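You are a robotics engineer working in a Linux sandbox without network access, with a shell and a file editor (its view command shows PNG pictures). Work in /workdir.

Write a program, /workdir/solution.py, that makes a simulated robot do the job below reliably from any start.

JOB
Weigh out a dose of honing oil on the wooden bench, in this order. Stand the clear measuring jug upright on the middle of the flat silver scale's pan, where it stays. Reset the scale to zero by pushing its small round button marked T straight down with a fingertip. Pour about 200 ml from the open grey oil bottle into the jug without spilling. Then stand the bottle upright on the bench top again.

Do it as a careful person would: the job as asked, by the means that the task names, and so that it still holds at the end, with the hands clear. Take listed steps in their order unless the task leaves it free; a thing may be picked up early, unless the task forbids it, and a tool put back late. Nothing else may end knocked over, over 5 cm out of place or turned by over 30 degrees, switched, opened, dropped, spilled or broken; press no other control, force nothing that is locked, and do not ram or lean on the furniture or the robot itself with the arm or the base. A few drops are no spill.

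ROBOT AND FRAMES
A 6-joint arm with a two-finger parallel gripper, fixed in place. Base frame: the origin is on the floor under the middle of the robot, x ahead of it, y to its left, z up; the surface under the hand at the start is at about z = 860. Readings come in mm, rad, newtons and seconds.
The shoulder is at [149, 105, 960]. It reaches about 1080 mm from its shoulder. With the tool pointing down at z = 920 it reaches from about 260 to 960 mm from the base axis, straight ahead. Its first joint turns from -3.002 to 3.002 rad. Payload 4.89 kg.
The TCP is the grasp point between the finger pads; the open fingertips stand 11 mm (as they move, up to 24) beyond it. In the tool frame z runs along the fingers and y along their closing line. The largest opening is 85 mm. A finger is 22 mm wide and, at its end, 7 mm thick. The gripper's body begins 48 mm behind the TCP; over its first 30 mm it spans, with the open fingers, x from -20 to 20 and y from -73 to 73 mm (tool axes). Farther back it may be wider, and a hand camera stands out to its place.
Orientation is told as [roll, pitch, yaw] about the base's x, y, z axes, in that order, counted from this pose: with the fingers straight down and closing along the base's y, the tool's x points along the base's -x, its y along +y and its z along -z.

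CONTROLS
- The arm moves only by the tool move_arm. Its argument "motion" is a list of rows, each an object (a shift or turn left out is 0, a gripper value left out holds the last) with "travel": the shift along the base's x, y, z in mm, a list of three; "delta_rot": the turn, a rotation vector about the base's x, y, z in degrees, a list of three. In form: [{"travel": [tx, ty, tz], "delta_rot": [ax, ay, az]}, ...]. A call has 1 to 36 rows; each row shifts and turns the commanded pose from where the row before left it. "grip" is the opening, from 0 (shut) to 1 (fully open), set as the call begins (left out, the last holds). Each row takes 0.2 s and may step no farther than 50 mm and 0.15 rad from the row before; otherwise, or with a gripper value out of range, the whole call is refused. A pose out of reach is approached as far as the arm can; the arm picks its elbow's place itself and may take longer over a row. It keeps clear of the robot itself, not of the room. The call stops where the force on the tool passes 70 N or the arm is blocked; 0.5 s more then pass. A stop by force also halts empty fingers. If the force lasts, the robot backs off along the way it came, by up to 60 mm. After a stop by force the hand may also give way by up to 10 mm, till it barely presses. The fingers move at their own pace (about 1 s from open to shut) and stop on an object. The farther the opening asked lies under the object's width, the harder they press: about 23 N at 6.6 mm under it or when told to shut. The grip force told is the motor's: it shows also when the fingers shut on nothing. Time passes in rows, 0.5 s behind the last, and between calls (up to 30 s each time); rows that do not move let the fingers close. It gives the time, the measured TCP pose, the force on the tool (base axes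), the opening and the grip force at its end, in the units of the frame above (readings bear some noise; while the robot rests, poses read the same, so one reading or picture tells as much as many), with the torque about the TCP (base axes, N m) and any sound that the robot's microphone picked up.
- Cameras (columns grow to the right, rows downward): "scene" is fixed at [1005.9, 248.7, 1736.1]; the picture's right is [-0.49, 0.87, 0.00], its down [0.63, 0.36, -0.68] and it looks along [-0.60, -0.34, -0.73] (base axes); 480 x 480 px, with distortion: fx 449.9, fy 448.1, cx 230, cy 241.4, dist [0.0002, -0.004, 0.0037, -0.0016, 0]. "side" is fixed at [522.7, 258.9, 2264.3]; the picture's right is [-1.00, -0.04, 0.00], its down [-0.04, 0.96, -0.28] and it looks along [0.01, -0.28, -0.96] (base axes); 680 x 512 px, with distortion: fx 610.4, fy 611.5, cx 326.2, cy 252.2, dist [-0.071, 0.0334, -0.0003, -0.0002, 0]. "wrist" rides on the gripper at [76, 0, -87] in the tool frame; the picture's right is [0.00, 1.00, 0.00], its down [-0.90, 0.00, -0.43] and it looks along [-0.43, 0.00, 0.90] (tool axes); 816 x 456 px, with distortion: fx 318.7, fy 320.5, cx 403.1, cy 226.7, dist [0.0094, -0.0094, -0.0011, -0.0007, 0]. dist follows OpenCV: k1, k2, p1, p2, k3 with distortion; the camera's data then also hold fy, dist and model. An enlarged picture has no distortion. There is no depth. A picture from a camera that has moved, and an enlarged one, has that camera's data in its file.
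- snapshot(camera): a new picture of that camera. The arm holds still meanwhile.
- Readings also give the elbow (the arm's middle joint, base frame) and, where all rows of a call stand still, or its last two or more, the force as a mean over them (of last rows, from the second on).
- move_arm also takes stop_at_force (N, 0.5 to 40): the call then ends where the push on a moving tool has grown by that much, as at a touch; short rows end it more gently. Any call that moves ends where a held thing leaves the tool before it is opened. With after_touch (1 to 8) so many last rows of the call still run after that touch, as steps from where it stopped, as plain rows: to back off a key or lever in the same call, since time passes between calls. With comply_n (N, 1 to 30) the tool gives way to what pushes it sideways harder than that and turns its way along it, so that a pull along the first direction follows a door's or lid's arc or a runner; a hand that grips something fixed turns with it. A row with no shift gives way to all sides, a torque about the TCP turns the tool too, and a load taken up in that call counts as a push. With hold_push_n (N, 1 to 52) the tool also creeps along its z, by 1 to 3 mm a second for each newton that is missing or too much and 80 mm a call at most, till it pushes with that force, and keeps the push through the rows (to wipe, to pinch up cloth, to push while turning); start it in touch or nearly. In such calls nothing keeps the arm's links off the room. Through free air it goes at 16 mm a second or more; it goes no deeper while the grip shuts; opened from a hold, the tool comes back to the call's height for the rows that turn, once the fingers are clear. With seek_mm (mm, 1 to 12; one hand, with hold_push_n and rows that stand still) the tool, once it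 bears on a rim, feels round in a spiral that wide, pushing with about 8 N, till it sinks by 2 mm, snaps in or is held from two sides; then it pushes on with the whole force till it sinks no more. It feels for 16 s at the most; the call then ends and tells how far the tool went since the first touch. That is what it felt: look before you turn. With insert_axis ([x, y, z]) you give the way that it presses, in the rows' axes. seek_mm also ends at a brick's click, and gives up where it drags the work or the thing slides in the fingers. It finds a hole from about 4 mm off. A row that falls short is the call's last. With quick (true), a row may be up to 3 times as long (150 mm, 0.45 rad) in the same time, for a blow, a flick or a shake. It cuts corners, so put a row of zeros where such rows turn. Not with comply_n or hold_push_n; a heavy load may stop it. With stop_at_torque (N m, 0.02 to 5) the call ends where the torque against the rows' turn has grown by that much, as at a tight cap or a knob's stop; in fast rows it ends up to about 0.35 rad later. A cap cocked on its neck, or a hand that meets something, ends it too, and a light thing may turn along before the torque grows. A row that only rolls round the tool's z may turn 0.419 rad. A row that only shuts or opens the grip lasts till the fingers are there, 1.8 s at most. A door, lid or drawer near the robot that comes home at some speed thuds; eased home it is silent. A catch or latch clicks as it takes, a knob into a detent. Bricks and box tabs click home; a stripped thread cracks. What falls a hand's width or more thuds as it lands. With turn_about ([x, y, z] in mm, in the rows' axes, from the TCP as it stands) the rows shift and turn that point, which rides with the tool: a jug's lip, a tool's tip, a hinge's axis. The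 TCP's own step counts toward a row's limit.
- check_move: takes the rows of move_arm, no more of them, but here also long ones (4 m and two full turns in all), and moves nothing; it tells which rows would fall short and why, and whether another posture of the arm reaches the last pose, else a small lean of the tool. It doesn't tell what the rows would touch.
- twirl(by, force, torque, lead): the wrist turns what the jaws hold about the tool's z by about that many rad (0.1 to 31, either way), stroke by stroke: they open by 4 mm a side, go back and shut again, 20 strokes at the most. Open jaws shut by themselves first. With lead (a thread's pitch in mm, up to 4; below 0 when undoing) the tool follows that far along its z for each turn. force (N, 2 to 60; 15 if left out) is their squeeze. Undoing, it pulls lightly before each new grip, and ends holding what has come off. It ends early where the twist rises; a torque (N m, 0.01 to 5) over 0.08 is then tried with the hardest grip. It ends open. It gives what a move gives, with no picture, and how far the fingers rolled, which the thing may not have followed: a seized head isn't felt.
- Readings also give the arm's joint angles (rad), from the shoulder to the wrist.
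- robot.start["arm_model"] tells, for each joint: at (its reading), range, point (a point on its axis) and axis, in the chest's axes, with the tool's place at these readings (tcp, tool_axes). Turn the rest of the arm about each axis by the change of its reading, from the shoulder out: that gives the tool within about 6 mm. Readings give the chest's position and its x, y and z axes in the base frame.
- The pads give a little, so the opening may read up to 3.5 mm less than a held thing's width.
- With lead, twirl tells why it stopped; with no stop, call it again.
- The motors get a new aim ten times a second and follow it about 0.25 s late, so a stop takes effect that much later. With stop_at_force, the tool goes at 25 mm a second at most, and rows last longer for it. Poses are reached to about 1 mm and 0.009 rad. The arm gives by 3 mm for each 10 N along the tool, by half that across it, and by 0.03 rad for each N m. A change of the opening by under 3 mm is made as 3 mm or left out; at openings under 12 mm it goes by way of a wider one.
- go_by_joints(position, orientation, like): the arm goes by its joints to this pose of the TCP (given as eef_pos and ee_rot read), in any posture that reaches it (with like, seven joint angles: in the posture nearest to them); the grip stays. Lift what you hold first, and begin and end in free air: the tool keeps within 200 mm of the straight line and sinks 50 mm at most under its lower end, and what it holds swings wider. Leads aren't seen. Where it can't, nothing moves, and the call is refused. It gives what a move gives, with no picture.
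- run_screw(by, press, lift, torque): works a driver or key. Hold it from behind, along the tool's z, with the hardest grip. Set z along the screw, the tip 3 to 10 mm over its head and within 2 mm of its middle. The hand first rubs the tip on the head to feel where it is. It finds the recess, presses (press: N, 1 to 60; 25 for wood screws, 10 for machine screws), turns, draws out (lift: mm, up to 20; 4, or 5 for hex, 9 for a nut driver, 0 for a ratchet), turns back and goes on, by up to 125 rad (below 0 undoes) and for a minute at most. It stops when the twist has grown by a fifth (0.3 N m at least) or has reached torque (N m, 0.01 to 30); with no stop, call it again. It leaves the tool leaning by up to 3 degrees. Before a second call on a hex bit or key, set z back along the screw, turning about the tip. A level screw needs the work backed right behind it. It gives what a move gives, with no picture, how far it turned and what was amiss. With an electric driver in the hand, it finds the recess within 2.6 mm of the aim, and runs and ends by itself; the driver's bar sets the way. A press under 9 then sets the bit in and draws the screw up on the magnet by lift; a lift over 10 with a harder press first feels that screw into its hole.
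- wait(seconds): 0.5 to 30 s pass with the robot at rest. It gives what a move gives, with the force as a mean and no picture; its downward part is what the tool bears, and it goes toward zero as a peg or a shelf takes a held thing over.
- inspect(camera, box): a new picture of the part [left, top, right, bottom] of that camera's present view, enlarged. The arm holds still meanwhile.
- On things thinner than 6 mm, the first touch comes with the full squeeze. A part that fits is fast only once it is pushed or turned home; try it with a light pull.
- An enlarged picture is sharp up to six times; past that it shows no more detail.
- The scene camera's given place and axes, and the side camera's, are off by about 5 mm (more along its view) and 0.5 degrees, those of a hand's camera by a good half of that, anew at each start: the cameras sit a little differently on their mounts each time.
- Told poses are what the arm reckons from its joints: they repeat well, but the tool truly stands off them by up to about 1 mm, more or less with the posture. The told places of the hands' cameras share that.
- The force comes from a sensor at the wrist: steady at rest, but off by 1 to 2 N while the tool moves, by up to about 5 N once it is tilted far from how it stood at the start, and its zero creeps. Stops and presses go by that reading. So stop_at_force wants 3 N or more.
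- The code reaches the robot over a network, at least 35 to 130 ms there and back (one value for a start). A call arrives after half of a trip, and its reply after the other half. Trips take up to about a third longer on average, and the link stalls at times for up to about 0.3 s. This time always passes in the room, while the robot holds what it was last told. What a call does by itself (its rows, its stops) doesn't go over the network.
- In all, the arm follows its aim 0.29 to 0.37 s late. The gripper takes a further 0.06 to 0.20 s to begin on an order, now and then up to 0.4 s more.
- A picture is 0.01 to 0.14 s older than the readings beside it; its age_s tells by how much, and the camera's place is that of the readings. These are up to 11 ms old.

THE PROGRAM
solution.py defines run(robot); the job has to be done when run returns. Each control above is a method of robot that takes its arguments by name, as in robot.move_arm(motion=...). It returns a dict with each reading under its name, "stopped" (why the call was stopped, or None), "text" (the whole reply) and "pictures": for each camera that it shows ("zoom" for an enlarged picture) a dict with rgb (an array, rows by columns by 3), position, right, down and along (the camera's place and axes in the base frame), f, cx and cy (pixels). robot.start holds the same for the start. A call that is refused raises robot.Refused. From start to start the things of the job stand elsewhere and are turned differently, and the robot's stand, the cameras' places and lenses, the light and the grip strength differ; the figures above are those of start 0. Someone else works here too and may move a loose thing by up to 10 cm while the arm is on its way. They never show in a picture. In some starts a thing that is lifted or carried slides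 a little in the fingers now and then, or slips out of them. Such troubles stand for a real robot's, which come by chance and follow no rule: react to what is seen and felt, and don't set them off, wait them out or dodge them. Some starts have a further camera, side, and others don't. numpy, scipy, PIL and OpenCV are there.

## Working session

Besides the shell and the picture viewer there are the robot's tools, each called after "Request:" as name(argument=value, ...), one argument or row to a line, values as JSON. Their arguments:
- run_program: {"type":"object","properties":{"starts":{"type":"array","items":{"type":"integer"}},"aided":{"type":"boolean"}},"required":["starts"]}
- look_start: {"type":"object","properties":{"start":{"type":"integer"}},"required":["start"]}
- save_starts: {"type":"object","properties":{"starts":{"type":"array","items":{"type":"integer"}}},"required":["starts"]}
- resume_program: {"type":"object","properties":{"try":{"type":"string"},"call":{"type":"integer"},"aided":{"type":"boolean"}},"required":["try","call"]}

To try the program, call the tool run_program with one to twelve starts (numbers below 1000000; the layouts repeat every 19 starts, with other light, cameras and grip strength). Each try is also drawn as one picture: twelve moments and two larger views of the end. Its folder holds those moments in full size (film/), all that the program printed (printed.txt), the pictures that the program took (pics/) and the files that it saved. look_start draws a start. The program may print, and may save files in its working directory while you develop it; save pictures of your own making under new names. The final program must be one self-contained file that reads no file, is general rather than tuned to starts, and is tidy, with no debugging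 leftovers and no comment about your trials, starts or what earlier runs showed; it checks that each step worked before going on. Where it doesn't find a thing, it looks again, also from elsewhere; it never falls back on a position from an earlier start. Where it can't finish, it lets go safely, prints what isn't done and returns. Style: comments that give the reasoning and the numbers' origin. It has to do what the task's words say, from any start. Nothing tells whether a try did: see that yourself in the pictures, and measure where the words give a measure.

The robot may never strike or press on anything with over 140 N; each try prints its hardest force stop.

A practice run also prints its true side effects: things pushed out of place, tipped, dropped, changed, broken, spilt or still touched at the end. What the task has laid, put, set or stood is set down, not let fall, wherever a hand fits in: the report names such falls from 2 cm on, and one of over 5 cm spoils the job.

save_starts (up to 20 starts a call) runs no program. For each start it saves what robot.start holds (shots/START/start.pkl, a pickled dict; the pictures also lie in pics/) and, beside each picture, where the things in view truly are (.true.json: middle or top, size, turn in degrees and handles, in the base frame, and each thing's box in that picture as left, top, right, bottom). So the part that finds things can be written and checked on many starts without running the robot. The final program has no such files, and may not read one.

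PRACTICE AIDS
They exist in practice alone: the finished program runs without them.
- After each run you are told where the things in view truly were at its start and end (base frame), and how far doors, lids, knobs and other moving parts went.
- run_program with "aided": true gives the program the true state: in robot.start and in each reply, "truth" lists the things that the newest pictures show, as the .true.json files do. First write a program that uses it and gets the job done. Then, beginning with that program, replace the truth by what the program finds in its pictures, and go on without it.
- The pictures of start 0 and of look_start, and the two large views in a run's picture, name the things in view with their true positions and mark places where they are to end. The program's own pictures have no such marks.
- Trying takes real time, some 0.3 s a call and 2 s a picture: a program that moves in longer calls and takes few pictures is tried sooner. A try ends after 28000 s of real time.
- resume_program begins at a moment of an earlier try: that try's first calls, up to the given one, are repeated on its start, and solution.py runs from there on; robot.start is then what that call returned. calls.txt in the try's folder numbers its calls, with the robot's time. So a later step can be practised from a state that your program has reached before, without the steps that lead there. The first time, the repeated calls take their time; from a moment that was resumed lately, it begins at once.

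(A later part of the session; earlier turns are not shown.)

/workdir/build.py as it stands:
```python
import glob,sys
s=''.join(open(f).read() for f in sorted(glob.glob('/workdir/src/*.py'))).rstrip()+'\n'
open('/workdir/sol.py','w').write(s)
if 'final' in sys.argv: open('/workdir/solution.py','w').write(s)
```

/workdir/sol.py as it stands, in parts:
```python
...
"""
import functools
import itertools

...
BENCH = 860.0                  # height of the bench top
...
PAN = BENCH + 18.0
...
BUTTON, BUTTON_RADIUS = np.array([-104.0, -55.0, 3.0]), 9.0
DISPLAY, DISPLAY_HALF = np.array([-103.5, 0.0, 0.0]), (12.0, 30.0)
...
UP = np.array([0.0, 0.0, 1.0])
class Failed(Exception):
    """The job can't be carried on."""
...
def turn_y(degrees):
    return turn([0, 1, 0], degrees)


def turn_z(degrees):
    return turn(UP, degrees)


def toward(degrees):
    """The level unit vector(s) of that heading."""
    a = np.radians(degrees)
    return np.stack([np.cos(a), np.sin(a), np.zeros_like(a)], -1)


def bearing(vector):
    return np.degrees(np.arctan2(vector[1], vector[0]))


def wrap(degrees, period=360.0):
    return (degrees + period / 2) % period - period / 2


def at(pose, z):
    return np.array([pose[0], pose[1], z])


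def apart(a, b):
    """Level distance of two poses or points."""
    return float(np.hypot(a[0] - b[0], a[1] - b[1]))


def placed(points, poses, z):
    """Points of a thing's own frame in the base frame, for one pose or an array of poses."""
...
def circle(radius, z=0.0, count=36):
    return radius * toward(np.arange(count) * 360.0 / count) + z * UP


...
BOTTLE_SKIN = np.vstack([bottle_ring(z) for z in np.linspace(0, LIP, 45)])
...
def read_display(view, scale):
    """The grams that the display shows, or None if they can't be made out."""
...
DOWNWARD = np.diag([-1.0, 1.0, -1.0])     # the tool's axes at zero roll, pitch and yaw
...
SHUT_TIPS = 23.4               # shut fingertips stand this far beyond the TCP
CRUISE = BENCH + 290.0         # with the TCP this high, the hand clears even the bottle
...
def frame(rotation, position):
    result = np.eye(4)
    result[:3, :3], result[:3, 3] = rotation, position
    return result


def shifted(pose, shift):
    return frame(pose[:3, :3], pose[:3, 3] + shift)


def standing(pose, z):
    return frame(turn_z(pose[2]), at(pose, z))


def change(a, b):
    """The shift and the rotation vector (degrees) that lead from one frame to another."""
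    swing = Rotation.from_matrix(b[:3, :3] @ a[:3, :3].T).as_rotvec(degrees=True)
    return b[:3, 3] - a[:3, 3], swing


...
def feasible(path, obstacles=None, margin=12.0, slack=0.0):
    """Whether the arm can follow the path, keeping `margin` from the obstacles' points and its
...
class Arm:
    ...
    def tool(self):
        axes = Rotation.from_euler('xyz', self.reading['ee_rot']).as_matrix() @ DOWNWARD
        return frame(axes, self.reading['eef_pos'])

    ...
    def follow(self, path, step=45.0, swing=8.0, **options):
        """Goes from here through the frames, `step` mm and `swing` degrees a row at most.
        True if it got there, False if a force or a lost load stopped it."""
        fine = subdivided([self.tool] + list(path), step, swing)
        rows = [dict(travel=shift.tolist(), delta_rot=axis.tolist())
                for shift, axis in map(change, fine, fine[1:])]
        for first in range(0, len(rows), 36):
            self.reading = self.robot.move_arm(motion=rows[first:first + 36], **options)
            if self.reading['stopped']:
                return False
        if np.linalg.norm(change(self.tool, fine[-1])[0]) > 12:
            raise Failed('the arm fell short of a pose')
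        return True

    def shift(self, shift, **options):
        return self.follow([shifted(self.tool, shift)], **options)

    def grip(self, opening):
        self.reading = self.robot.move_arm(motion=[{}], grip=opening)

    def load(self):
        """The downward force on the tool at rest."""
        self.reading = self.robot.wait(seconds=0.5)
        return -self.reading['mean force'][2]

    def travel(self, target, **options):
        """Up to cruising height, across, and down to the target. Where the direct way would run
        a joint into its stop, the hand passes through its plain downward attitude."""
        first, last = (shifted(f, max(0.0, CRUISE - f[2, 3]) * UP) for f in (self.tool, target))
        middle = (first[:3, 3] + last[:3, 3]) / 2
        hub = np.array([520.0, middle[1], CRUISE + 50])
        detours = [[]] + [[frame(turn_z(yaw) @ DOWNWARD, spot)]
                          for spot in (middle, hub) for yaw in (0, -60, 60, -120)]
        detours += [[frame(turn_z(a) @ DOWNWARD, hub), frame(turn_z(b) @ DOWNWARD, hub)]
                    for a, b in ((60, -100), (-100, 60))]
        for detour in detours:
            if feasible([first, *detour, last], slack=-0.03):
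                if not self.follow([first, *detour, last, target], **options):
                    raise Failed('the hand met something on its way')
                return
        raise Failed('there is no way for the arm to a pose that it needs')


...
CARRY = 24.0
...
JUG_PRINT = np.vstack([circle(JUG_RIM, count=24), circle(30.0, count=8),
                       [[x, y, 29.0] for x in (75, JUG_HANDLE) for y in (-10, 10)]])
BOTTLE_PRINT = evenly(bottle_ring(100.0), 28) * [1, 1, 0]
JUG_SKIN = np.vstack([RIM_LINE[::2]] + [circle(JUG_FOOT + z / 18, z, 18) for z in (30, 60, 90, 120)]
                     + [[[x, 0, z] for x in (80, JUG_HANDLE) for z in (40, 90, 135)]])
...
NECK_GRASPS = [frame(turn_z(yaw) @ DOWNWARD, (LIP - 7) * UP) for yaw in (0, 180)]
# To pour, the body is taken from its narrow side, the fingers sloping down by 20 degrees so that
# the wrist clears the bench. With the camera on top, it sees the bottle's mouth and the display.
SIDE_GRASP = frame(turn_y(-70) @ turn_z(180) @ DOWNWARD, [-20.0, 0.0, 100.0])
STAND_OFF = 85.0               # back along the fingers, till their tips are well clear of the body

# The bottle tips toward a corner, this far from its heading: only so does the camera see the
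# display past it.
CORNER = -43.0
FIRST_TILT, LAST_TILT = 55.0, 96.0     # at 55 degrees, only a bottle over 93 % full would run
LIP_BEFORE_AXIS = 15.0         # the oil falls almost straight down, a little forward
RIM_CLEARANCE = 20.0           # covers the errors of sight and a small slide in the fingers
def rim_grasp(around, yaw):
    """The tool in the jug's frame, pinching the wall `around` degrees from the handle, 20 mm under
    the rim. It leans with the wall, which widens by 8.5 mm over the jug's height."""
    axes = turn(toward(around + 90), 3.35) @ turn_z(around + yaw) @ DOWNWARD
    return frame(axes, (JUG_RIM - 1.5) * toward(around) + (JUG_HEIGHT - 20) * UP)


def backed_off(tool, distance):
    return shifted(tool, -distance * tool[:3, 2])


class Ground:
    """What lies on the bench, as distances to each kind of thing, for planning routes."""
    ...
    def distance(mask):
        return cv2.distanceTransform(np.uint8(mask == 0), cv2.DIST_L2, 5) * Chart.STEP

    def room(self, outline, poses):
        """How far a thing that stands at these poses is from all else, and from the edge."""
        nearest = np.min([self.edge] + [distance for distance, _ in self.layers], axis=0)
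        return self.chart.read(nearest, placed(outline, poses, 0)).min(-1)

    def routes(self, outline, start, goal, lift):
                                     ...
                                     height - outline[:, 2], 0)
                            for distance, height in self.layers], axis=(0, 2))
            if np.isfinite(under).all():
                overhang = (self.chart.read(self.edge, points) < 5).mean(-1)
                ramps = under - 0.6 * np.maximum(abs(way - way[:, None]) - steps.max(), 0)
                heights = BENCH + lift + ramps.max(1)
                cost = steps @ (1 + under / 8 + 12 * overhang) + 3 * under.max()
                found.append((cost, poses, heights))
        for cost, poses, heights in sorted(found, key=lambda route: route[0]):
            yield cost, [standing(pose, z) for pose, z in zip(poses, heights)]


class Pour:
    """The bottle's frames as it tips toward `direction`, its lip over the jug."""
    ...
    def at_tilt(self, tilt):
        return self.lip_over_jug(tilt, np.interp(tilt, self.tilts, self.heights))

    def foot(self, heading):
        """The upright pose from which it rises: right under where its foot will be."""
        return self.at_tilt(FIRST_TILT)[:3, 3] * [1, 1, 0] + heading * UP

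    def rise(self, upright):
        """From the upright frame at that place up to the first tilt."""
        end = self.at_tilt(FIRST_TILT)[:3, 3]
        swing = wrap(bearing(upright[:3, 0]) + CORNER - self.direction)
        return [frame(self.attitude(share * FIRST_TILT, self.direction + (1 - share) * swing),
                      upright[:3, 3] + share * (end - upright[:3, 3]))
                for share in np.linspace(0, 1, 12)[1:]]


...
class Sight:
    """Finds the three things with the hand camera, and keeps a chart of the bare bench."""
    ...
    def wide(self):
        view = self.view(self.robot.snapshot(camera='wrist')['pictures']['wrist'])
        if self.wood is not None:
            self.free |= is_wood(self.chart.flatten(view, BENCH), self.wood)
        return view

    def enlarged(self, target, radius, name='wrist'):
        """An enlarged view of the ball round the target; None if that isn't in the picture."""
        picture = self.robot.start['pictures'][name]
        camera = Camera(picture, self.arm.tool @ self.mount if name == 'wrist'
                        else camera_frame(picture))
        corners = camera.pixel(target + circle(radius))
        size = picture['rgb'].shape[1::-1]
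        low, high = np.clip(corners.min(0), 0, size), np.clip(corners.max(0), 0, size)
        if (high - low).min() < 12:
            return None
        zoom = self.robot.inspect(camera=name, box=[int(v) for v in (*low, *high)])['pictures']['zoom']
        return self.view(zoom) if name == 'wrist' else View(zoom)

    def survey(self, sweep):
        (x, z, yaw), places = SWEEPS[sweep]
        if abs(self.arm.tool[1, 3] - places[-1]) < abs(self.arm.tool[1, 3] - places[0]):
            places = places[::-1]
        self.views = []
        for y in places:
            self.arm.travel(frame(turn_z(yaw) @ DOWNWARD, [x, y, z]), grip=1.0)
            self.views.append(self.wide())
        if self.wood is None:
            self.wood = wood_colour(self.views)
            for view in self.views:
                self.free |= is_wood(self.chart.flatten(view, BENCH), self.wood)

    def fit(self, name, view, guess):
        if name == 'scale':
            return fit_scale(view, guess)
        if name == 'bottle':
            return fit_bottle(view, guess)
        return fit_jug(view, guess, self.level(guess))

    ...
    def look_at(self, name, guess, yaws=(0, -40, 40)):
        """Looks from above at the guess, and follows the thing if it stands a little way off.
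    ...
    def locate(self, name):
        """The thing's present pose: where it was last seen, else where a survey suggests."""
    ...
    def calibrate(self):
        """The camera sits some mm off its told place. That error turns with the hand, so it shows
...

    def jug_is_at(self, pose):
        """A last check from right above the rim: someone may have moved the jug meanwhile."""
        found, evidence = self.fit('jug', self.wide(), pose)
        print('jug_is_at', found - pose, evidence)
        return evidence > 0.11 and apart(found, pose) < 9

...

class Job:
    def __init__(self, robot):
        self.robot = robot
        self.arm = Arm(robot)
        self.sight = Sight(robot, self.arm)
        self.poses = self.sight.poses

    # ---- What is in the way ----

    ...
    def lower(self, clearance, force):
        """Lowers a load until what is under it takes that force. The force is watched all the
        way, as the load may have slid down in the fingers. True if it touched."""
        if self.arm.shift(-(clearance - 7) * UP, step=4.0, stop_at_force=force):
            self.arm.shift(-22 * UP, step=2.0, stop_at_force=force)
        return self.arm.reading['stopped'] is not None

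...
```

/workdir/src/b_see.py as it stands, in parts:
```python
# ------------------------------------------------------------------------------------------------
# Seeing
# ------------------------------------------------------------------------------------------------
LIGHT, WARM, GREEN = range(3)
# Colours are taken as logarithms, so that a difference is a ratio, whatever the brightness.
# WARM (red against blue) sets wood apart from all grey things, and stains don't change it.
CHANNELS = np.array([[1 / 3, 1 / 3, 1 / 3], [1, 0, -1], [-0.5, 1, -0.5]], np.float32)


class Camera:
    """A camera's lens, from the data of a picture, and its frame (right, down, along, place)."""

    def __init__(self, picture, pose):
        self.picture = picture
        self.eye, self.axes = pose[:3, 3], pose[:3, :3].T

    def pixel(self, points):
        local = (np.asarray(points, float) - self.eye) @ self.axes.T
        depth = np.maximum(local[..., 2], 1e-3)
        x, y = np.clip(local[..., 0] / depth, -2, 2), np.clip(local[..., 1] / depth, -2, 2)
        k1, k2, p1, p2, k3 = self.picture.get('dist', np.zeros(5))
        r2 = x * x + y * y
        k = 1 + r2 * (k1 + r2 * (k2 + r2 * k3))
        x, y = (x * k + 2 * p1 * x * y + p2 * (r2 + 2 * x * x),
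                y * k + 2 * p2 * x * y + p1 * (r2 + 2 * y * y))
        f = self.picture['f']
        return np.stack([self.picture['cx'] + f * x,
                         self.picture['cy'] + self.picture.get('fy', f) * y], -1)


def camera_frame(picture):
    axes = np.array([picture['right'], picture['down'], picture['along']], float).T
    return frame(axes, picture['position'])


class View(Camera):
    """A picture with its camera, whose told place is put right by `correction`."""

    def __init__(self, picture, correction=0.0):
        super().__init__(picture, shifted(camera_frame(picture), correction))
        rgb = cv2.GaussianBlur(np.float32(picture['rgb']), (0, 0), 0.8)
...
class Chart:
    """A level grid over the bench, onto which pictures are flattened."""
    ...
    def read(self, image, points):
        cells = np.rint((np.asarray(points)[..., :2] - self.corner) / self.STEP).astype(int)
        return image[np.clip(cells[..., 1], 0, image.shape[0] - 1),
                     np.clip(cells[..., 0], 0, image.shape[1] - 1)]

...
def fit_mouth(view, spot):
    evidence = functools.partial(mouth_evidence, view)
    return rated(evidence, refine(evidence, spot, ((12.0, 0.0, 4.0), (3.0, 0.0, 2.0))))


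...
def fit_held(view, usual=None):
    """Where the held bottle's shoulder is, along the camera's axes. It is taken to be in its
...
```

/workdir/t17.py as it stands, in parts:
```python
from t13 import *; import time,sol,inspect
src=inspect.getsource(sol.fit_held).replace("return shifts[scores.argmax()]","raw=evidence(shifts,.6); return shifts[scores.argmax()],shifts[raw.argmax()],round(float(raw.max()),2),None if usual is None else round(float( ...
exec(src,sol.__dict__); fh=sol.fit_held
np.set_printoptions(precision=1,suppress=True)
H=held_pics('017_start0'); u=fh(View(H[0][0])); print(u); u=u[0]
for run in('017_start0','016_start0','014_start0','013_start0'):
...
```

```bash
cd /workdir && python - <<'E'
s=open('src/f_job.py').read()
i=s.index('class Job:')
sight=s[:i]
sight=sight.replace('''# ------------------------------------------------------------------------------------------------
# The job
# ------------------------------------------------------------------------------------------------
''','''# ------------------------------------------------------------------------------------------------
# Finding things
# ------------------------------------------------------------------------------------------------
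''')
a=sight.index('    def enlarged('); b=sight.index('    def survey(')
sight=sight[:a]+'''    def enlarged(self, target, radius):
        """An enlarged view of the level disc round the target."""
        corners = Camera(self.lens, self.arm.tool @ self.mount).pixel(target + circle(radius))
        size = np.array(self.lens['rgb'].shape[1::-1])
        low, high = np.clip(corners.min(0), 0, size - 40), np.clip(corners.max(0), 40, size)
        box = [int(pixel) for pixel in (*low, *high)]
        return self.view(self.robot.inspect(camera='wrist', box=box)['pictures']['zoom'])

'''+sight[b:]
a=sight.index('    def jug_is_at(')
sight=sight[:a]+'''    def still_there(self, name):
        """A last check from close by, since someone may have moved the thing meanwhile. So near,
        only a part of it is in view, and the evidence is weaker."""
        pose, view = self.poses[name], self.wide()
        found, evidence = self.fit(name, view, pose) if name == 'jug' else fit_mouth(view, pose)
        return evidence > (0.11 if name == 'jug' else 0.18) and apart(found, pose) < 10

    def display(self):
        """The grams shown, as read from where the hand is; None if they can't be read."""
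        scale = self.poses['scale']
        return read_display(self.enlarged(placed(DISPLAY, scale, PAN), 50.0), scale)

    def weigh(self):
        """The grams shown, as read from above."""
        self.locate('scale')
        for yaws in ((), (40, 20), (-40, -20)):
            if not yaws or self.look_at('scale', self.poses['scale'], yaws) is not None:
                grams = self.display()
                if grams is not None:
                    return grams
        raise Failed("the scale's display can't be read")


'''
open('src/f_sight.py','w').write(sight)
job='''# ------------------------------------------------------------------------------------------------
# The job
# ------------------------------------------------------------------------------------------------
DOSE = 200 * 0.91              # g: by the jug's marks and the scale, the oil weighs 0.91 g a ml
DOSE_TOLERANCE = 12.0          # g
GRAMS_PER_DEGREE = 21.0        # what one more degree of tilt lets out in the end
RUN_ON = 0.6                   # s of flow that still arrive once the bottle is tipped back
MOST_SLIDE = 14.0              # in the fingers; up to here the lip stays well inside the jug's rim

# A way to hold a thing: the gaps that the fingers read with it, the opening to come and go with,
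# how far back along the fingers the hand is clear of it, the mm and degrees a row of carrying,
# and the force in N that tells that it stands.
Hold = collections.namedtuple('Hold', 'thing gaps opening stand_off step swing touch')
RIM_HOLD = Hold('jug', (2.0, 9.0), 0.5, 55.0, 25.0, 7.5, 3.0)
NECK_HOLD = Hold('bottle', (28.0, 42.0), 1.0, 65.0, 16.0, 5.0, 7.0)
SIDE_HOLD = Hold('bottle', (50.0, 64.0), 1.0, 85.0, 20.0, 5.0, 7.0)


class Job:
    def __init__(self, robot):
        self.robot = robot
        self.arm = Arm(robot)
        self.sight = Sight(robot, self.arm)
        self.poses = self.sight.poses
        self.grams = 0               # of oil in the jug
        self.to_do = ['the jug on the pan', 'the reset of the scale', 'the dose of oil']

    # ---- What is in the way ----

    def skin(self, name):
        pose = self.poses[name]
        if name == 'bottle':
            return placed(BOTTLE_SKIN[::7], pose, BENCH)
        return placed(JUG_SKIN, pose, self.sight.level(pose))

    def ground(self, obstacle):
        return Ground(self.sight.chart, self.sight.free, self.poses['scale'], self.poses['bottle'],
                      self.skin(obstacle))

    # ---- Holding things. A way is a list of tool frames; at its start the thing stands. ----

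    def holds(self, hold):
        return hold.gaps[0] < self.arm.gap < hold.gaps[1]

    def reach(self, hold, tool, beyond=0.0):
        """Comes to the grasp along the fingers, feeling its way. True if it got there."""
        arm, ready = self.arm, backed_off(tool, hold.stand_off)
        if hold is SIDE_HOLD:
            # The hand goes down beside the bottle: look before that, and again near the bottom.
            for z in (CRUISE, ready[2, 3] + 35):
                arm.travel(shifted(ready, (z - ready[2, 3]) * UP), grip=hold.opening)
                if not self.sight.still_there(hold.thing):
                    return False
            arm.follow([ready])
        else:
            arm.travel(ready, grip=hold.opening)
            if not self.sight.still_there(hold.thing):
                return False
        arm.follow([backed_off(tool, -beyond)], step=5.0, stop_at_force=5.0)
        if np.linalg.norm(arm.tool[:3, 3] - tool[:3, 3]) < 7:
            return True
        arm.follow([ready], step=15.0)
        return False

    def carry(self, hold, way):
        """True if the thing got to the end of the way and is still in the fingers."""
        return (self.holds(hold) and self.arm.follow(way, step=hold.step, swing=hold.swing)
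                and self.holds(hold))

    def set_down(self, hold, grasp, way):
        """From wherever the hand is on the way, takes the thing back along it, lowers it till it
        stands, and lets go. If it has slipped out, the hand just withdraws."""
        arm = self.arm
        here = np.argmin([sum(map(np.linalg.norm, change(arm.tool, tool))) for tool in way])
        if here > 0:
            self.carry(hold, way[here:0:-1])
        # The force is watched all the way down, as the thing may hang lower than it was taken.
        if self.holds(hold) and here > 0:
            clear = max(arm.tool[2, 3] - way[0][2, 3] - 7, 1.0)
            if arm.shift(-clear * UP, step=4.0, stop_at_force=hold.touch):
                arm.shift(-32 * UP, step=2.0, stop_at_force=hold.touch)
        thing = arm.tool @ np.linalg.inv(grasp)
        self.poses[hold.thing] = at(thing[:, 3], bearing(thing[:, 0]))
        arm.grip(hold.opening)
        arm.follow([backed_off(arm.tool, hold.stand_off)], step=15.0)

    def move(self, hold, grasp, way):
        """One attempt to stand a thing at the end of the way. If it can't get there, it is put
        back."""
        if self.reach(hold, way[0]):
            self.arm.grip(0.0)
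            try:
                if self.carry(hold, way[1:-1]):
                    way = way[::-1]
            finally:
                self.set_down(hold, grasp, way)

    # ---- The jug ----

    def plan_jug(self):
        """The grasp and the way to the middle of the pan. There the handle points to a far
        corner, so that neither it nor the spout is in the way of the button or of the bottle."""
        jug, scale = self.poses['jug'], self.poses['scale']
        ground, bottle = self.ground('bottle'), self.skin('bottle')
        foot = standing(jug, self.sight.level(jug))
        options = []
        for handle, dislike in ((-45, 0), (-60, 20), (-30, 20), (75, 300)):
            swing = wrap(scale[2] + handle - jug[2])
            for total in (swing, swing - 360 * np.sign(swing)):
                routes = ground.routes(JUG_PRINT, jug, at(scale, jug[2] + total), CARRY)
                options += [(cost + dislike, route) for cost, route in routes]
        for _, route in sorted(options, key=lambda option: option[0]):
            end = standing(at(scale, bearing(route[-1][:3, 0])), PAN)
            # A quarter turn from the handle, the wall is clear of both handle and spout.
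            for around, yaw in itertools.product((-90, 90, -70, 70, -110, 110), (90, -90)):
                grasp = rim_grasp(around, -yaw * np.sign(around))
                way = [pose @ grasp for pose in (foot, *route, end)]
                if feasible([overhead(way[0]), *way, overhead(way[-1])], bottle, 20.0, 0.05):
                    return grasp, way
        raise Failed('there is no way to carry the jug to the scale')

    def place_jug(self):
        for _ in range(8):
            jug = self.sight.locate('jug')
            if apart(jug, self.poses['scale']) < 130 and apart(jug, self.sight.locate('scale')) < 10:
                return
            self.move(RIM_HOLD, *self.plan_jug())
        raise Failed('the jug does not stand on the middle of the pan')

    # ---- The scale ----

    def press_button(self):
        arm, scale = self.arm, self.poses['scale']
        top = placed(BUTTON, scale, PAN) + SHUT_TIPS * UP
        obstacles = np.vstack([self.skin('jug'), self.skin('bottle')])
        # The hand's narrow side faces the jug, which is only 60 mm from the button.
        facing = bearing(at(scale, 0) - top)
        for offset, yaw in itertools.product((1, 5), (0, -20, 20, -40, 40)):
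            touch = frame(turn_z(facing + yaw) @ DOWNWARD, top - offset * toward(facing))
            if feasible([overhead(touch), touch], obstacles, margin=6.0):
                break
        else:
            raise Failed('the hand has no room to press the button')
        arm.travel(shifted(touch, 150 * UP), grip=0.0)
        arm.follow([shifted(touch, 45 * UP)], step=20.0)
        if arm.follow([shifted(touch, 6 * UP)], step=5.0, stop_at_force=6.0):
            # The button clicks at about 2 N and bottoms at 4 N.
            rows = [dict(travel=[0, 0, -1.0])] * 14 + [dict(travel=[0, 0, 6.0])] * 2
            arm.reading = self.robot.move_arm(motion=rows, stop_at_force=4.0, after_touch=2)
        arm.shift(160 * UP, step=25.0)

    def tare(self):
        for _ in range(4):
            self.press_button()
            if self.sight.weigh() <= 1:
                return
            self.place_jug()
        raise Failed('the scale does not go to zero')

    # ---- The bottle ----

    def plan_pour(self, bottle, ground, spare=0.0):
        """For the bottle standing at that pose: the way from there to the first tilt, and the
        pour. None if the arm can't do that. `spare` asks for room for errors."""
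        obstacle = self.skin('jug')
        limits = dict(margin=15.0 + 10 * spare, slack=0.08 * spare)
        start = standing(bottle, BENCH) @ SIDE_GRASP
        ready = backed_off(start, SIDE_HOLD.stand_off)
        if not feasible([start, ready, overhead(ready)], obstacle, **limits):
            return None
        for direction in POUR_DIRECTIONS:
            pour = Pour(self.poses['jug'], self.poses['scale'][2] + direction)
            if not feasible([pour.tool(tilt) for tilt in pour.tilts], obstacle):
                continue
            for heading in (55, 65, 45, 80):
                goal = pour.foot(bottle[2] + wrap(heading - bottle[2]))
                for _, route in ground.routes(BOTTLE_PRINT, bottle, goal, CARRY):
                    way = [start] + [pose @ SIDE_GRASP for pose in route + pour.rise(route[-1])]
                    if feasible(way, obstacle, **limits):
                        return way, pour
        return None

    def plan_turn(self, ground):
        """The grasp on the neck and the way to a free place and a heading from which the bottle
        can be poured."""
        bottle, obstacle = self.poses['bottle'], self.skin('jug')
        foot = Pour(self.poses['jug'], self.poses['scale'][2] + POUR_DIRECTIONS[0]).foot(60.0)
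        shifts = itertools.product(range(-240, 241, 20), range(-300, 301, 20),
                                   (50, 65, 80, 95, 115, 135))
        places = np.array(list(shifts)) + at(bottle, 0)
        places = places[ground.room(BOTTLE_PRINT, places) > 22]
        # What counts is the whole way that it is carried: there, then to the jug and back.
        costs = (1.5 * np.linalg.norm((places - bottle)[:, :2], axis=1)
                 + np.linalg.norm(places - foot, axis=1))
        for place in places[np.argsort(costs)][:600]:
            if self.plan_pour(place, ground, spare=1.0) is None:
                continue
            goal = at(place, bottle[2] + wrap(place[2] - bottle[2], 180.0))
            routes = ground.routes(BOTTLE_PRINT, bottle, goal, CARRY - 6)
            for (_, route), grasp in itertools.product(routes, NECK_GRASPS):
                poses = standing(bottle, BENCH), *route, standing(goal, BENCH)
                way = [pose @ grasp for pose in poses]
                if feasible([overhead(way[0]), *way, overhead(way[-1])], obstacle, slack=0.05):
                    return grasp, way
        raise Failed('there is no place from which the bottle could be poured')

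    def dose(self, pour, seated):
        """Tips the bottle by the display till the dose is in. It leaves off early if the display
        can't be read, the bottle moves in the fingers or nothing more comes."""
        arm = self.arm
        tilt, flow, misses = FIRST_TILT, 0.0, 0
        before, then = self.grams, arm.reading['time_s'] - 1.0
        while misses < 3 and seated():
            grams, now = self.sight.display(), arm.reading['time_s']
            # The weight can only grow, and no faster than the neck lets the oil out.
            if grams is not None and -3 <= grams - self.grams <= 70 * (now - then):
                flow = (grams - self.grams) / (now - then)
                self.grams, then, misses = grams, now, 0
                left = DOSE - grams - RUN_ON * flow
                # The next reading is a second away: stop now if that would be farther off.
                if left < 0.5 * flow + 0.5 or (tilt == LAST_TILT and flow < 1):
                    return
                if grams < before + 2:
                    step = 2.0           # nothing runs yet
                else:
                    # Make up for what ran out, and steer toward a flow that dwindles near the end.
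                    wanted = np.clip(left / 3, 4.0, 16.0)
                    step = (0.8 * flow + 1.5 * (wanted - flow)) / GRAMS_PER_DEGREE
            elif tilt < CLEAR_TILT:
                step = 2.0
            else:
                step, misses = -1.5, misses + 1
            tilt = float(np.clip(tilt + step, FIRST_TILT, LAST_TILT))
            if not self.carry(SIDE_HOLD, [pour.tool(tilt)]):
                return

    def pour_once(self, way, pour):
        """One attempt to take the bottle to the jug, pour what is missing, and stand it back."""
        # The palm has to touch the bottle, or that would swing round the small pads.
        if not self.reach(SIDE_HOLD, way[0], beyond=3.0):
            return
        self.arm.grip(0.0)
        try:
            usual = fit_held(self.sight.wide())

            def seated():
                return np.linalg.norm(fit_held(self.sight.wide(), usual) - usual) < MOST_SLIDE

            level, rise = way[1:-RISE_STEPS], way[-RISE_STEPS:]
            if self.carry(SIDE_HOLD, level) and seated() and self.carry(SIDE_HOLD, rise):
                self.dose(pour, seated)
        finally:
            self.set_down(SIDE_HOLD, SIDE_GRASP, way + pour.way_to(self.arm.tool))

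    def pour_oil(self):
        bottle = self.sight.locate('bottle')
        for _ in range(10):
            ground = self.ground('jug')
            plans = (self.plan_pour(bottle + flip * UP, ground) for flip in (0, 180))
            plan = next((plan for plan in plans if plan is not None), None)
            if plan is None:
                self.move(NECK_HOLD, *self.plan_turn(ground))
            else:
                self.pour_once(*plan)
            bottle = self.sight.locate('bottle')         # this also shows that it stands upright
            if plan is not None:
                self.grams = self.sight.weigh()
                if self.grams > DOSE + DOSE_TOLERANCE:
                    raise Failed(f'the jug holds {self.grams} g of oil instead of {DOSE:.0f} g')
                if self.grams > DOSE - DOSE_TOLERANCE:
                    return
                self.place_jug()
                bottle = self.sight.locate('bottle')
        raise Failed(f'the jug holds only {self.grams} g of oil')

    def run(self):
        self.sight.calibrate()
        self.sight.locate('bottle')
        for step in (self.place_jug, self.tare, self.pour_oil):
            step()
            del self.to_do[0]


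def run(robot):
    job = Job(robot)
    try:
        job.run()
        print(f'Done: the jug holds {job.grams} g of oil, and the bottle stands on the bench.')
    except (Failed, robot.Refused) as reason:
        print(f"Not done: {', '.join(job.to_do)}. The reason: {reason}.")
        # What was held has been set down by now; what remains is to take the hand clear.
        with contextlib.suppress(Failed, robot.Refused):
            job.arm.follow([overhead(job.arm.tool)], step=20.0)
'''
open('src/g_job.py','w').write(job)
import os; os.remove('src/f_job.py')

s=open('src/a_head.py').read()
s=s.replace('import functools\n','import collections\nimport contextlib\nimport functools\n')
open('src/a_head.py','w').write(s)

s=open('src/d_arm.py').read()
s=s.replace('''def change(a, b):''','''def overhead(tool):
    """The same frame, raised to cruising height if it is lower."""
    return shifted(tool, max(0.0, CRUISE - tool[2, 3]) * UP)


def change(a, b):''')
s=s.replace('''        for first in range(0, len(rows), 36):
            self.reading = self.robot.move_arm(motion=rows[first:first + 36], **options)
            if self.reading['stopped']:
                return False
        if np.linalg.norm(change(self.tool, fine[-1])[0]) > 12:
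            raise Failed('the arm fell short of a pose')
        return True
''','''        for first in range(0, len(rows), 36):
            last = min(first + 36, len(rows))
            self.reading = self.robot.move_arm(motion=rows[first:last], **options)
            if self.reading['stopped'] or np.linalg.norm(change(self.tool, fine[last])[0]) > 12:
                return False
        return True
''')
s=s.replace("True if it got there, False if a force or a lost load stopped it.","True if it got there, False if it fell short or a force or a lost load stopped it.")
s=s.replace('''    def load(self):
        """The downward force on the tool at rest."""
        self.reading = self.robot.wait(seconds=0.5)
        return -self.reading['mean force'][2]

''','')
s=s.replace('''        first, last = (shifted(f, max(0.0, CRUISE - f[2, 3]) * UP) for f in (self.tool, target))
''','''        first, last = overhead(self.tool), overhead(target)
''')
s=s.replace("raise Failed('the hand met something on its way')","raise Failed('the hand was stopped on its way')")
open('src/d_arm.py','w').write(s)

s=open('src/e_plan.py').read()
s=s.replace('''# To pour, the body is taken from its narrow side, the fingers sloping down by 20 degrees so that
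# the wrist clears the bench. With the camera on top, it sees the bottle's mouth and the display.
SIDE_GRASP = frame(turn_y(-70) @ turn_z(180) @ DOWNWARD, [-20.0, 0.0, 130.0])
STAND_OFF = 85.0               # back along the fingers, till their tips are well clear of the body
''','''# To pour, the body is taken from its narrow side, camera on top, the fingers sloping down by 20
# degrees so that the wrist clears the bench. The pads are just above the centre of mass, so the
# weight turns the bottle toward the palm, which touches it at this depth.
SIDE_GRASP = frame(turn_y(-70) @ turn_z(180) @ DOWNWARD, [-16.0, 0.0, 105.0])
''')
s=s.replace('''CORNER = -43.0
''','''CORNER = -43.0
POUR_DIRECTIONS = (-15, -22, -8, -30)  # from the scale's heading; the best view of it comes first
''')
s=s.replace('''LIP_BEFORE_AXIS =''','''CLEAR_TILT = 62.0              # below this the bottle may hide a part of the display
RISE_STEPS = 11
LIP_BEFORE_AXIS =''',1)
s=s.replace("for share in np.linspace(0, 1, 12)[1:]]","for share in np.linspace(0, 1, RISE_STEPS + 1)[1:]]")
s=s.replace('''    def foot(self, heading):''','''    def tool(self, tilt):
        return self.at_tilt(tilt) @ SIDE_GRASP

    def way_to(self, tool):
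        """The tool's frames from the first tilt to the tilt that it has, if that is greater."""
        tilt = np.degrees(np.arccos(np.clip(tool[2, :3] @ SIDE_GRASP[2, :3], -1, 1)))
        return [self.tool(t) for t in np.arange(tilt, FIRST_TILT + 1, -5.0)[::-1]]

    def foot(self, heading):''')
s=s.replace('''        for cost, poses, heights in sorted(found, key=lambda route: route[0]):
''','''        # Neighbours in this order are much alike, so every third of the best will do.
        for cost, poses, heights in sorted(found, key=lambda route: route[0])[:12:3]:
''')
s=s.replace("return cv2.distanceTransform(np.uint8(mask == 0), cv2.DIST_L2, 5) * Chart.STEP","cells = cv2.distanceTransform(np.uint8(mask == 0), cv2.DIST_L2, 5)\n        return np.minimum(cells, 1000) * Chart.STEP")
open('src/e_plan.py','w').write(s)
E
python build.py && python -c "import sol" && grep -n "travel" sol.py
```

```text
636:        rows = [dict(travel=shift.tolist(), delta_rot=axis.tolist())
651:    def travel(self, target, **options):
876:            self.arm.travel(frame(turn_z(yaw) @ DOWNWARD, [x, y, z]), grip=1.0)
916:            self.arm.travel(tool, grip=1.0)
1025:                arm.travel(shifted(ready, (z - ready[2, 3]) * UP), grip=hold.opening)
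1030:            arm.travel(ready, grip=hold.opening)
1118:        arm.travel(shifted(touch, 150 * UP), grip=0.0)
1122:            rows = [dict(travel=[0, 0, -1.0])] * 14 + [dict(travel=[0, 0, 6.0])] * 2
```

```bash
cd /workdir && python - <<'E'
s=open('src/g_job.py').read()
s=s.replace('''        if self.holds(hold) and here > 0:
            clear = max(arm.tool[2, 3] - way[0][2, 3] - 7, 1.0)
            if arm.shift(-clear * UP, step=4.0, stop_at_force=hold.touch):
''','''        height = arm.tool[2, 3] - way[0][2, 3]
        if self.holds(hold) and (here > 0 or height > 3):
            if arm.shift(-max(height - 7, 1.0) * UP, step=4.0, stop_at_force=hold.touch):
''')
s=s.replace('''                if grams < before + 2:
                    step = 2.0           # nothing runs yet
''','''                if grams < before + 2:
                    # Nothing runs yet. Its start shows two steps late, so go by what is missing.
                    step = np.clip(left / 60, 0.6, 2.0)
''')
open('src/g_job.py','w').write(s)
s=open('dev.py').read()
s=s.replace("    try: job.run()","""    def logged(mod,name,fmt):
        f=getattr(mod,name)
        def g(*a,**k):
            r=f(*a,**k); print('     ',name,fmt(a,r),file=L.f,flush=True); return r
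        setattr(mod,name,g)
    logged(sol,'fit_held',lambda a,r:r-(a[1] if len(a)>1 else 0))
    logged(sol,'read_display',lambda a,r:(r,'tilt',round(float(np.degrees(np.arccos(np.clip(job.arm.tool[2,:3]@sol.SIDE_GRASP[2,:3],-1,1)))),1)))
    w=job.sight.wide
    def still(name):
        v=w(); job.sight.wide=lambda:v; p=job.poses[name]
        r=f0(name,v,p) if name=='jug' else sol.fit_mouth(v,p); ok=sol.Sight.still_there(job.sight,name); job.sight.wide=w
        print('   still',name,r[0]-p,round(r[1],2),ok,file=L.f); return ok
    job.sight.still_there=still
    try: job.run(); print('DONE',job.grams)
    except sol.Failed as e: print('FAILED',e); traceback.print_exc(limit=-3)""")
open('dev.py','w').write(s)
E
python build.py; cat > solution.py <<'E'
import sys; sys.path.insert(0,'/workdir')
import dev
def run(robot): dev.run(robot)
E
```

```text
(no output)
```

Request:
run_program(
  starts=[1,2,3,4],
  aided=true,
)

```text
start 1: the program ran to its end; ended at 175 s after 151 calls; force stops 0; side effects: none; picture: runs/018_start1/film.png
truly, at the start (base frame, mm): measuring jug middle [449.0, -145.0, 932.0], turned 98.0 degrees; parts scale pan top [704.0, -80.0, 878.0], turned -90.0 degrees; parts scale tare button middle [600.0, -135.0, 879.0], slid to -0.0 (shut 0.0, open 2.0); honing oil bottle middle [594.0, 124.0, 971.0], turned -79.0 degrees; checking bench top top [740.0, -80.0, 860.0], turned 90.0 degrees
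truly, at the end (base frame, mm): measuring jug middle [713.0, -91.0, 950.0], turned -43.0 degrees; parts scale pan top [704.0, -80.0, 878.0], turned -90.0 degrees; parts scale tare button middle [600.0, -135.0, 879.0], slid to -0.0 (shut 0.0, open 2.0); honing oil bottle middle [574.0, 102.0, 971.0], turned -99.0 degrees; checking bench top top [740.0, -80.0, 860.0], turned 90.0 degrees; gauge plunger middle [903.0, -80.0, 1056.0], slid to -0.0 (shut 0.0, open 28.0); parts scale middle [686.0, -80.0, 869.0], turned -90.0 degrees; honed gear blank middle [727.0, 155.0, 884.0], turned 110.0 degrees; honed gear blank middle [825.0, 155.0, 884.0], turned -20.0 degrees
truly, parts that move: parts scale tare button slides from 0 (shut) to 2 (open) mm: -0 at the start, -0 to -0 on the way, -0 at the end; gauge plunger slides from 0 (shut) to 28 (open) mm: -0 at the start, -0 to -0 on the way, -0 at the end; demagnetiser switch turns from 0 (shut) to 90 (open) degrees: 0 at the start, 0 to 0 on the way, 0 at the end
DONE 175
robot time 174.5 calls 151 real 458 cpu 8 offset [-2.93  1.14  0.  ]
{'move_arm': (72, 328), 'snapshot': (43, 65), 'inspect': (36, 59)}

start 2: the program ran to its end; ended at 197 s after 155 calls; force stops 0; side effects: none; picture: runs/018_start2/film.png
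truly, at the start (base frame, mm): measuring jug middle [566.0, -470.0, 932.0], turned -150.0 degrees; parts scale pan top [718.0, -83.0, 878.0], turned -90.0 degrees; parts scale tare button middle [614.0, -138.0, 879.0], slid to -0.0 (shut 0.0, open 2.0); honing oil bottle middle [465.0, 197.0, 971.0], turned 138.0 degrees; checking bench top top [790.0, -130.0, 860.0], turned 90.0 degrees
truly, at the end (base frame, mm): measuring jug middle [726.0, -95.0, 950.0], turned -46.0 degrees; parts scale pan top [718.0, -83.0, 878.0], turned -90.0 degrees; parts scale tare button middle [614.0, -138.0, 879.0], slid to -0.0 (shut 0.0, open 2.0); honing oil bottle middle [460.0, 196.0, 971.0], turned 77.0 degrees; checking bench top top [790.0, -130.0, 860.0], turned 90.0 degrees; gauge plunger middle [953.0, -130.0, 1056.0], slid to -0.0 (shut 0.0, open 28.0); parts scale middle [700.0, -83.0, 869.0], turned -90.0 degrees; honed gear blank middle [741.0, 152.0, 884.0], turned 110.0 degrees; honed gear blank middle [839.0, 152.0, 884.0], turned -20.0 degrees
truly, parts that move: parts scale tare button slides from 0 (shut) to 2 (open) mm: -0 at the start, -0 to -0 on the way, -0 at the end; gauge plunger slides from 0 (shut) to 28 (open) mm: -0 at the start, -0 to -0 on the way, -0 at the end; top bench drawer slides from 0 (shut) to 420 (open) mm: 0 at the start, 0 to 0 on the way, 0 at the end; demagnetiser switch turns from 0 (shut) to 90 (open) degrees: 0 at the start, 0 to 0 on the way, 0 at the end
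DONE 172
robot time 196.8 calls 155 real 469 cpu 8 offset [4.76 1.71 0.  ]
{'move_arm': (73, 340), 'snapshot': (45, 63), 'inspect': (37, 59)}

start 3: the program ran to its end; ended at 177 s after 151 calls; force stops 0; side effects: none; picture: runs/018_start3/film.png
truly, at the start (base frame, mm): measuring jug middle [529.0, -333.0, 932.0], turned 141.0 degrees; parts scale pan top [810.0, -130.0, 878.0], turned -90.0 degrees; parts scale tare button middle [706.0, -185.0, 879.0], slid to -0.0 (shut 0.0, open 2.0); honing oil bottle middle [679.0, 242.0, 971.0], turned -32.0 degrees; checking bench top top [840.0, -130.0, 860.0], turned 90.0 degrees
truly, at the end (base frame, mm): measuring jug middle [817.0, -141.0, 950.0], turned -59.0 degrees; parts scale pan top [810.0, -130.0, 878.0], turned -90.0 degrees; parts scale tare button middle [706.0, -185.0, 879.0], slid to -0.0 (shut 0.0, open 2.0); honing oil bottle middle [680.0, 239.0, 971.0], turned -85.0 degrees; checking bench top top [840.0, -130.0, 860.0], turned 90.0 degrees; gauge plunger middle [1003.0, -130.0, 1056.0], slid to -0.0 (shut 0.0, open 28.0); parts scale middle [792.0, -130.0, 869.0], turned -90.0 degrees; honed gear blank middle [833.0, 105.0, 884.0], turned 110.0 degrees; honed gear blank middle [931.0, 105.0, 884.0], turned -20.0 degrees
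truly, parts that move: parts scale tare button slides from 0 (shut) to 2 (open) mm: -0 at the start, -0 to -0 on the way, -0 at the end; gauge plunger slides from 0 (shut) to 28 (open) mm: -0 at the start, -0 to -0 on the way, -0 at the end; top bench drawer slides from 0 (shut) to 420 (open) mm: 0 at the start, 0 to 0 on the way, 0 at the end; demagnetiser switch turns from 0 (shut) to 90 (open) degrees: 0 at the start, 0 to 0 on the way, 0 at the end
DONE 178
robot time 176.4 calls 151 real 467 cpu 8 offset [-2.04 -1.12  0.  ]
{'move_arm': (72, 332), 'snapshot': (43, 66), 'inspect': (36, 63)}

start 4: the program ran to its end; ended at 231 s after 184 calls; force stops 0; side effects: none; picture: runs/018_start4/film.png
truly, at the start (base frame, mm): measuring jug middle [509.0, -403.0, 932.0], turned 68.0 degrees; parts scale pan top [590.0, -180.0, 878.0], turned -90.0 degrees; parts scale tare button middle [486.0, -235.0, 879.0], slid to -0.0 (shut 0.0, open 2.0); honing oil bottle middle [391.0, 8.0, 971.0], turned -60.0 degrees; checking bench top top [740.0, -180.0, 860.0], turned 90.0 degrees
truly, at the end (base frame, mm): measuring jug middle [597.0, -191.0, 950.0], turned -47.0 degrees; parts scale pan top [590.0, -180.0, 878.0], turned -90.0 degrees; parts scale tare button middle [486.0, -235.0, 879.0], slid to -0.0 (shut 0.0, open 2.0); honing oil bottle middle [394.0, 10.0, 971.0], turned -106.0 degrees; checking bench top top [740.0, -180.0, 860.0], turned 90.0 degrees; parts scale middle [572.0, -180.0, 869.0], turned -90.0 degrees; gauge plunger middle [903.0, -180.0, 1056.0], slid to -0.0 (shut 0.0, open 28.0); honed gear blank middle [613.0, 55.0, 884.0], turned 110.0 degrees; honed gear blank middle [711.0, 55.0, 884.0], turned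 -20.0 degrees
truly, parts that move: parts scale tare button slides from 0 (shut) to 2 (open) mm: -0 at the start, -0 to -0 on the way, -0 at the end; gauge plunger slides from 0 (shut) to 28 (open) mm: -0 at the start, -0 to -0 on the way, -0 at the end; demagnetiser switch turns from 0 (shut) to 90 (open) degrees: 0 at the start, 0 to 0 on the way, 0 at the end; top bench drawer slides from 0 (shut) to 420 (open) mm: 0 at the start, 0 to 0 on the way, 0 at the end
DONE 175
robot time 230.7 calls 184 real 532 cpu 9 offset [-4.15 -1.3   0.  ]
{'move_arm': (89, 377), 'snapshot': (53, 78), 'inspect': (42, 70)}
```

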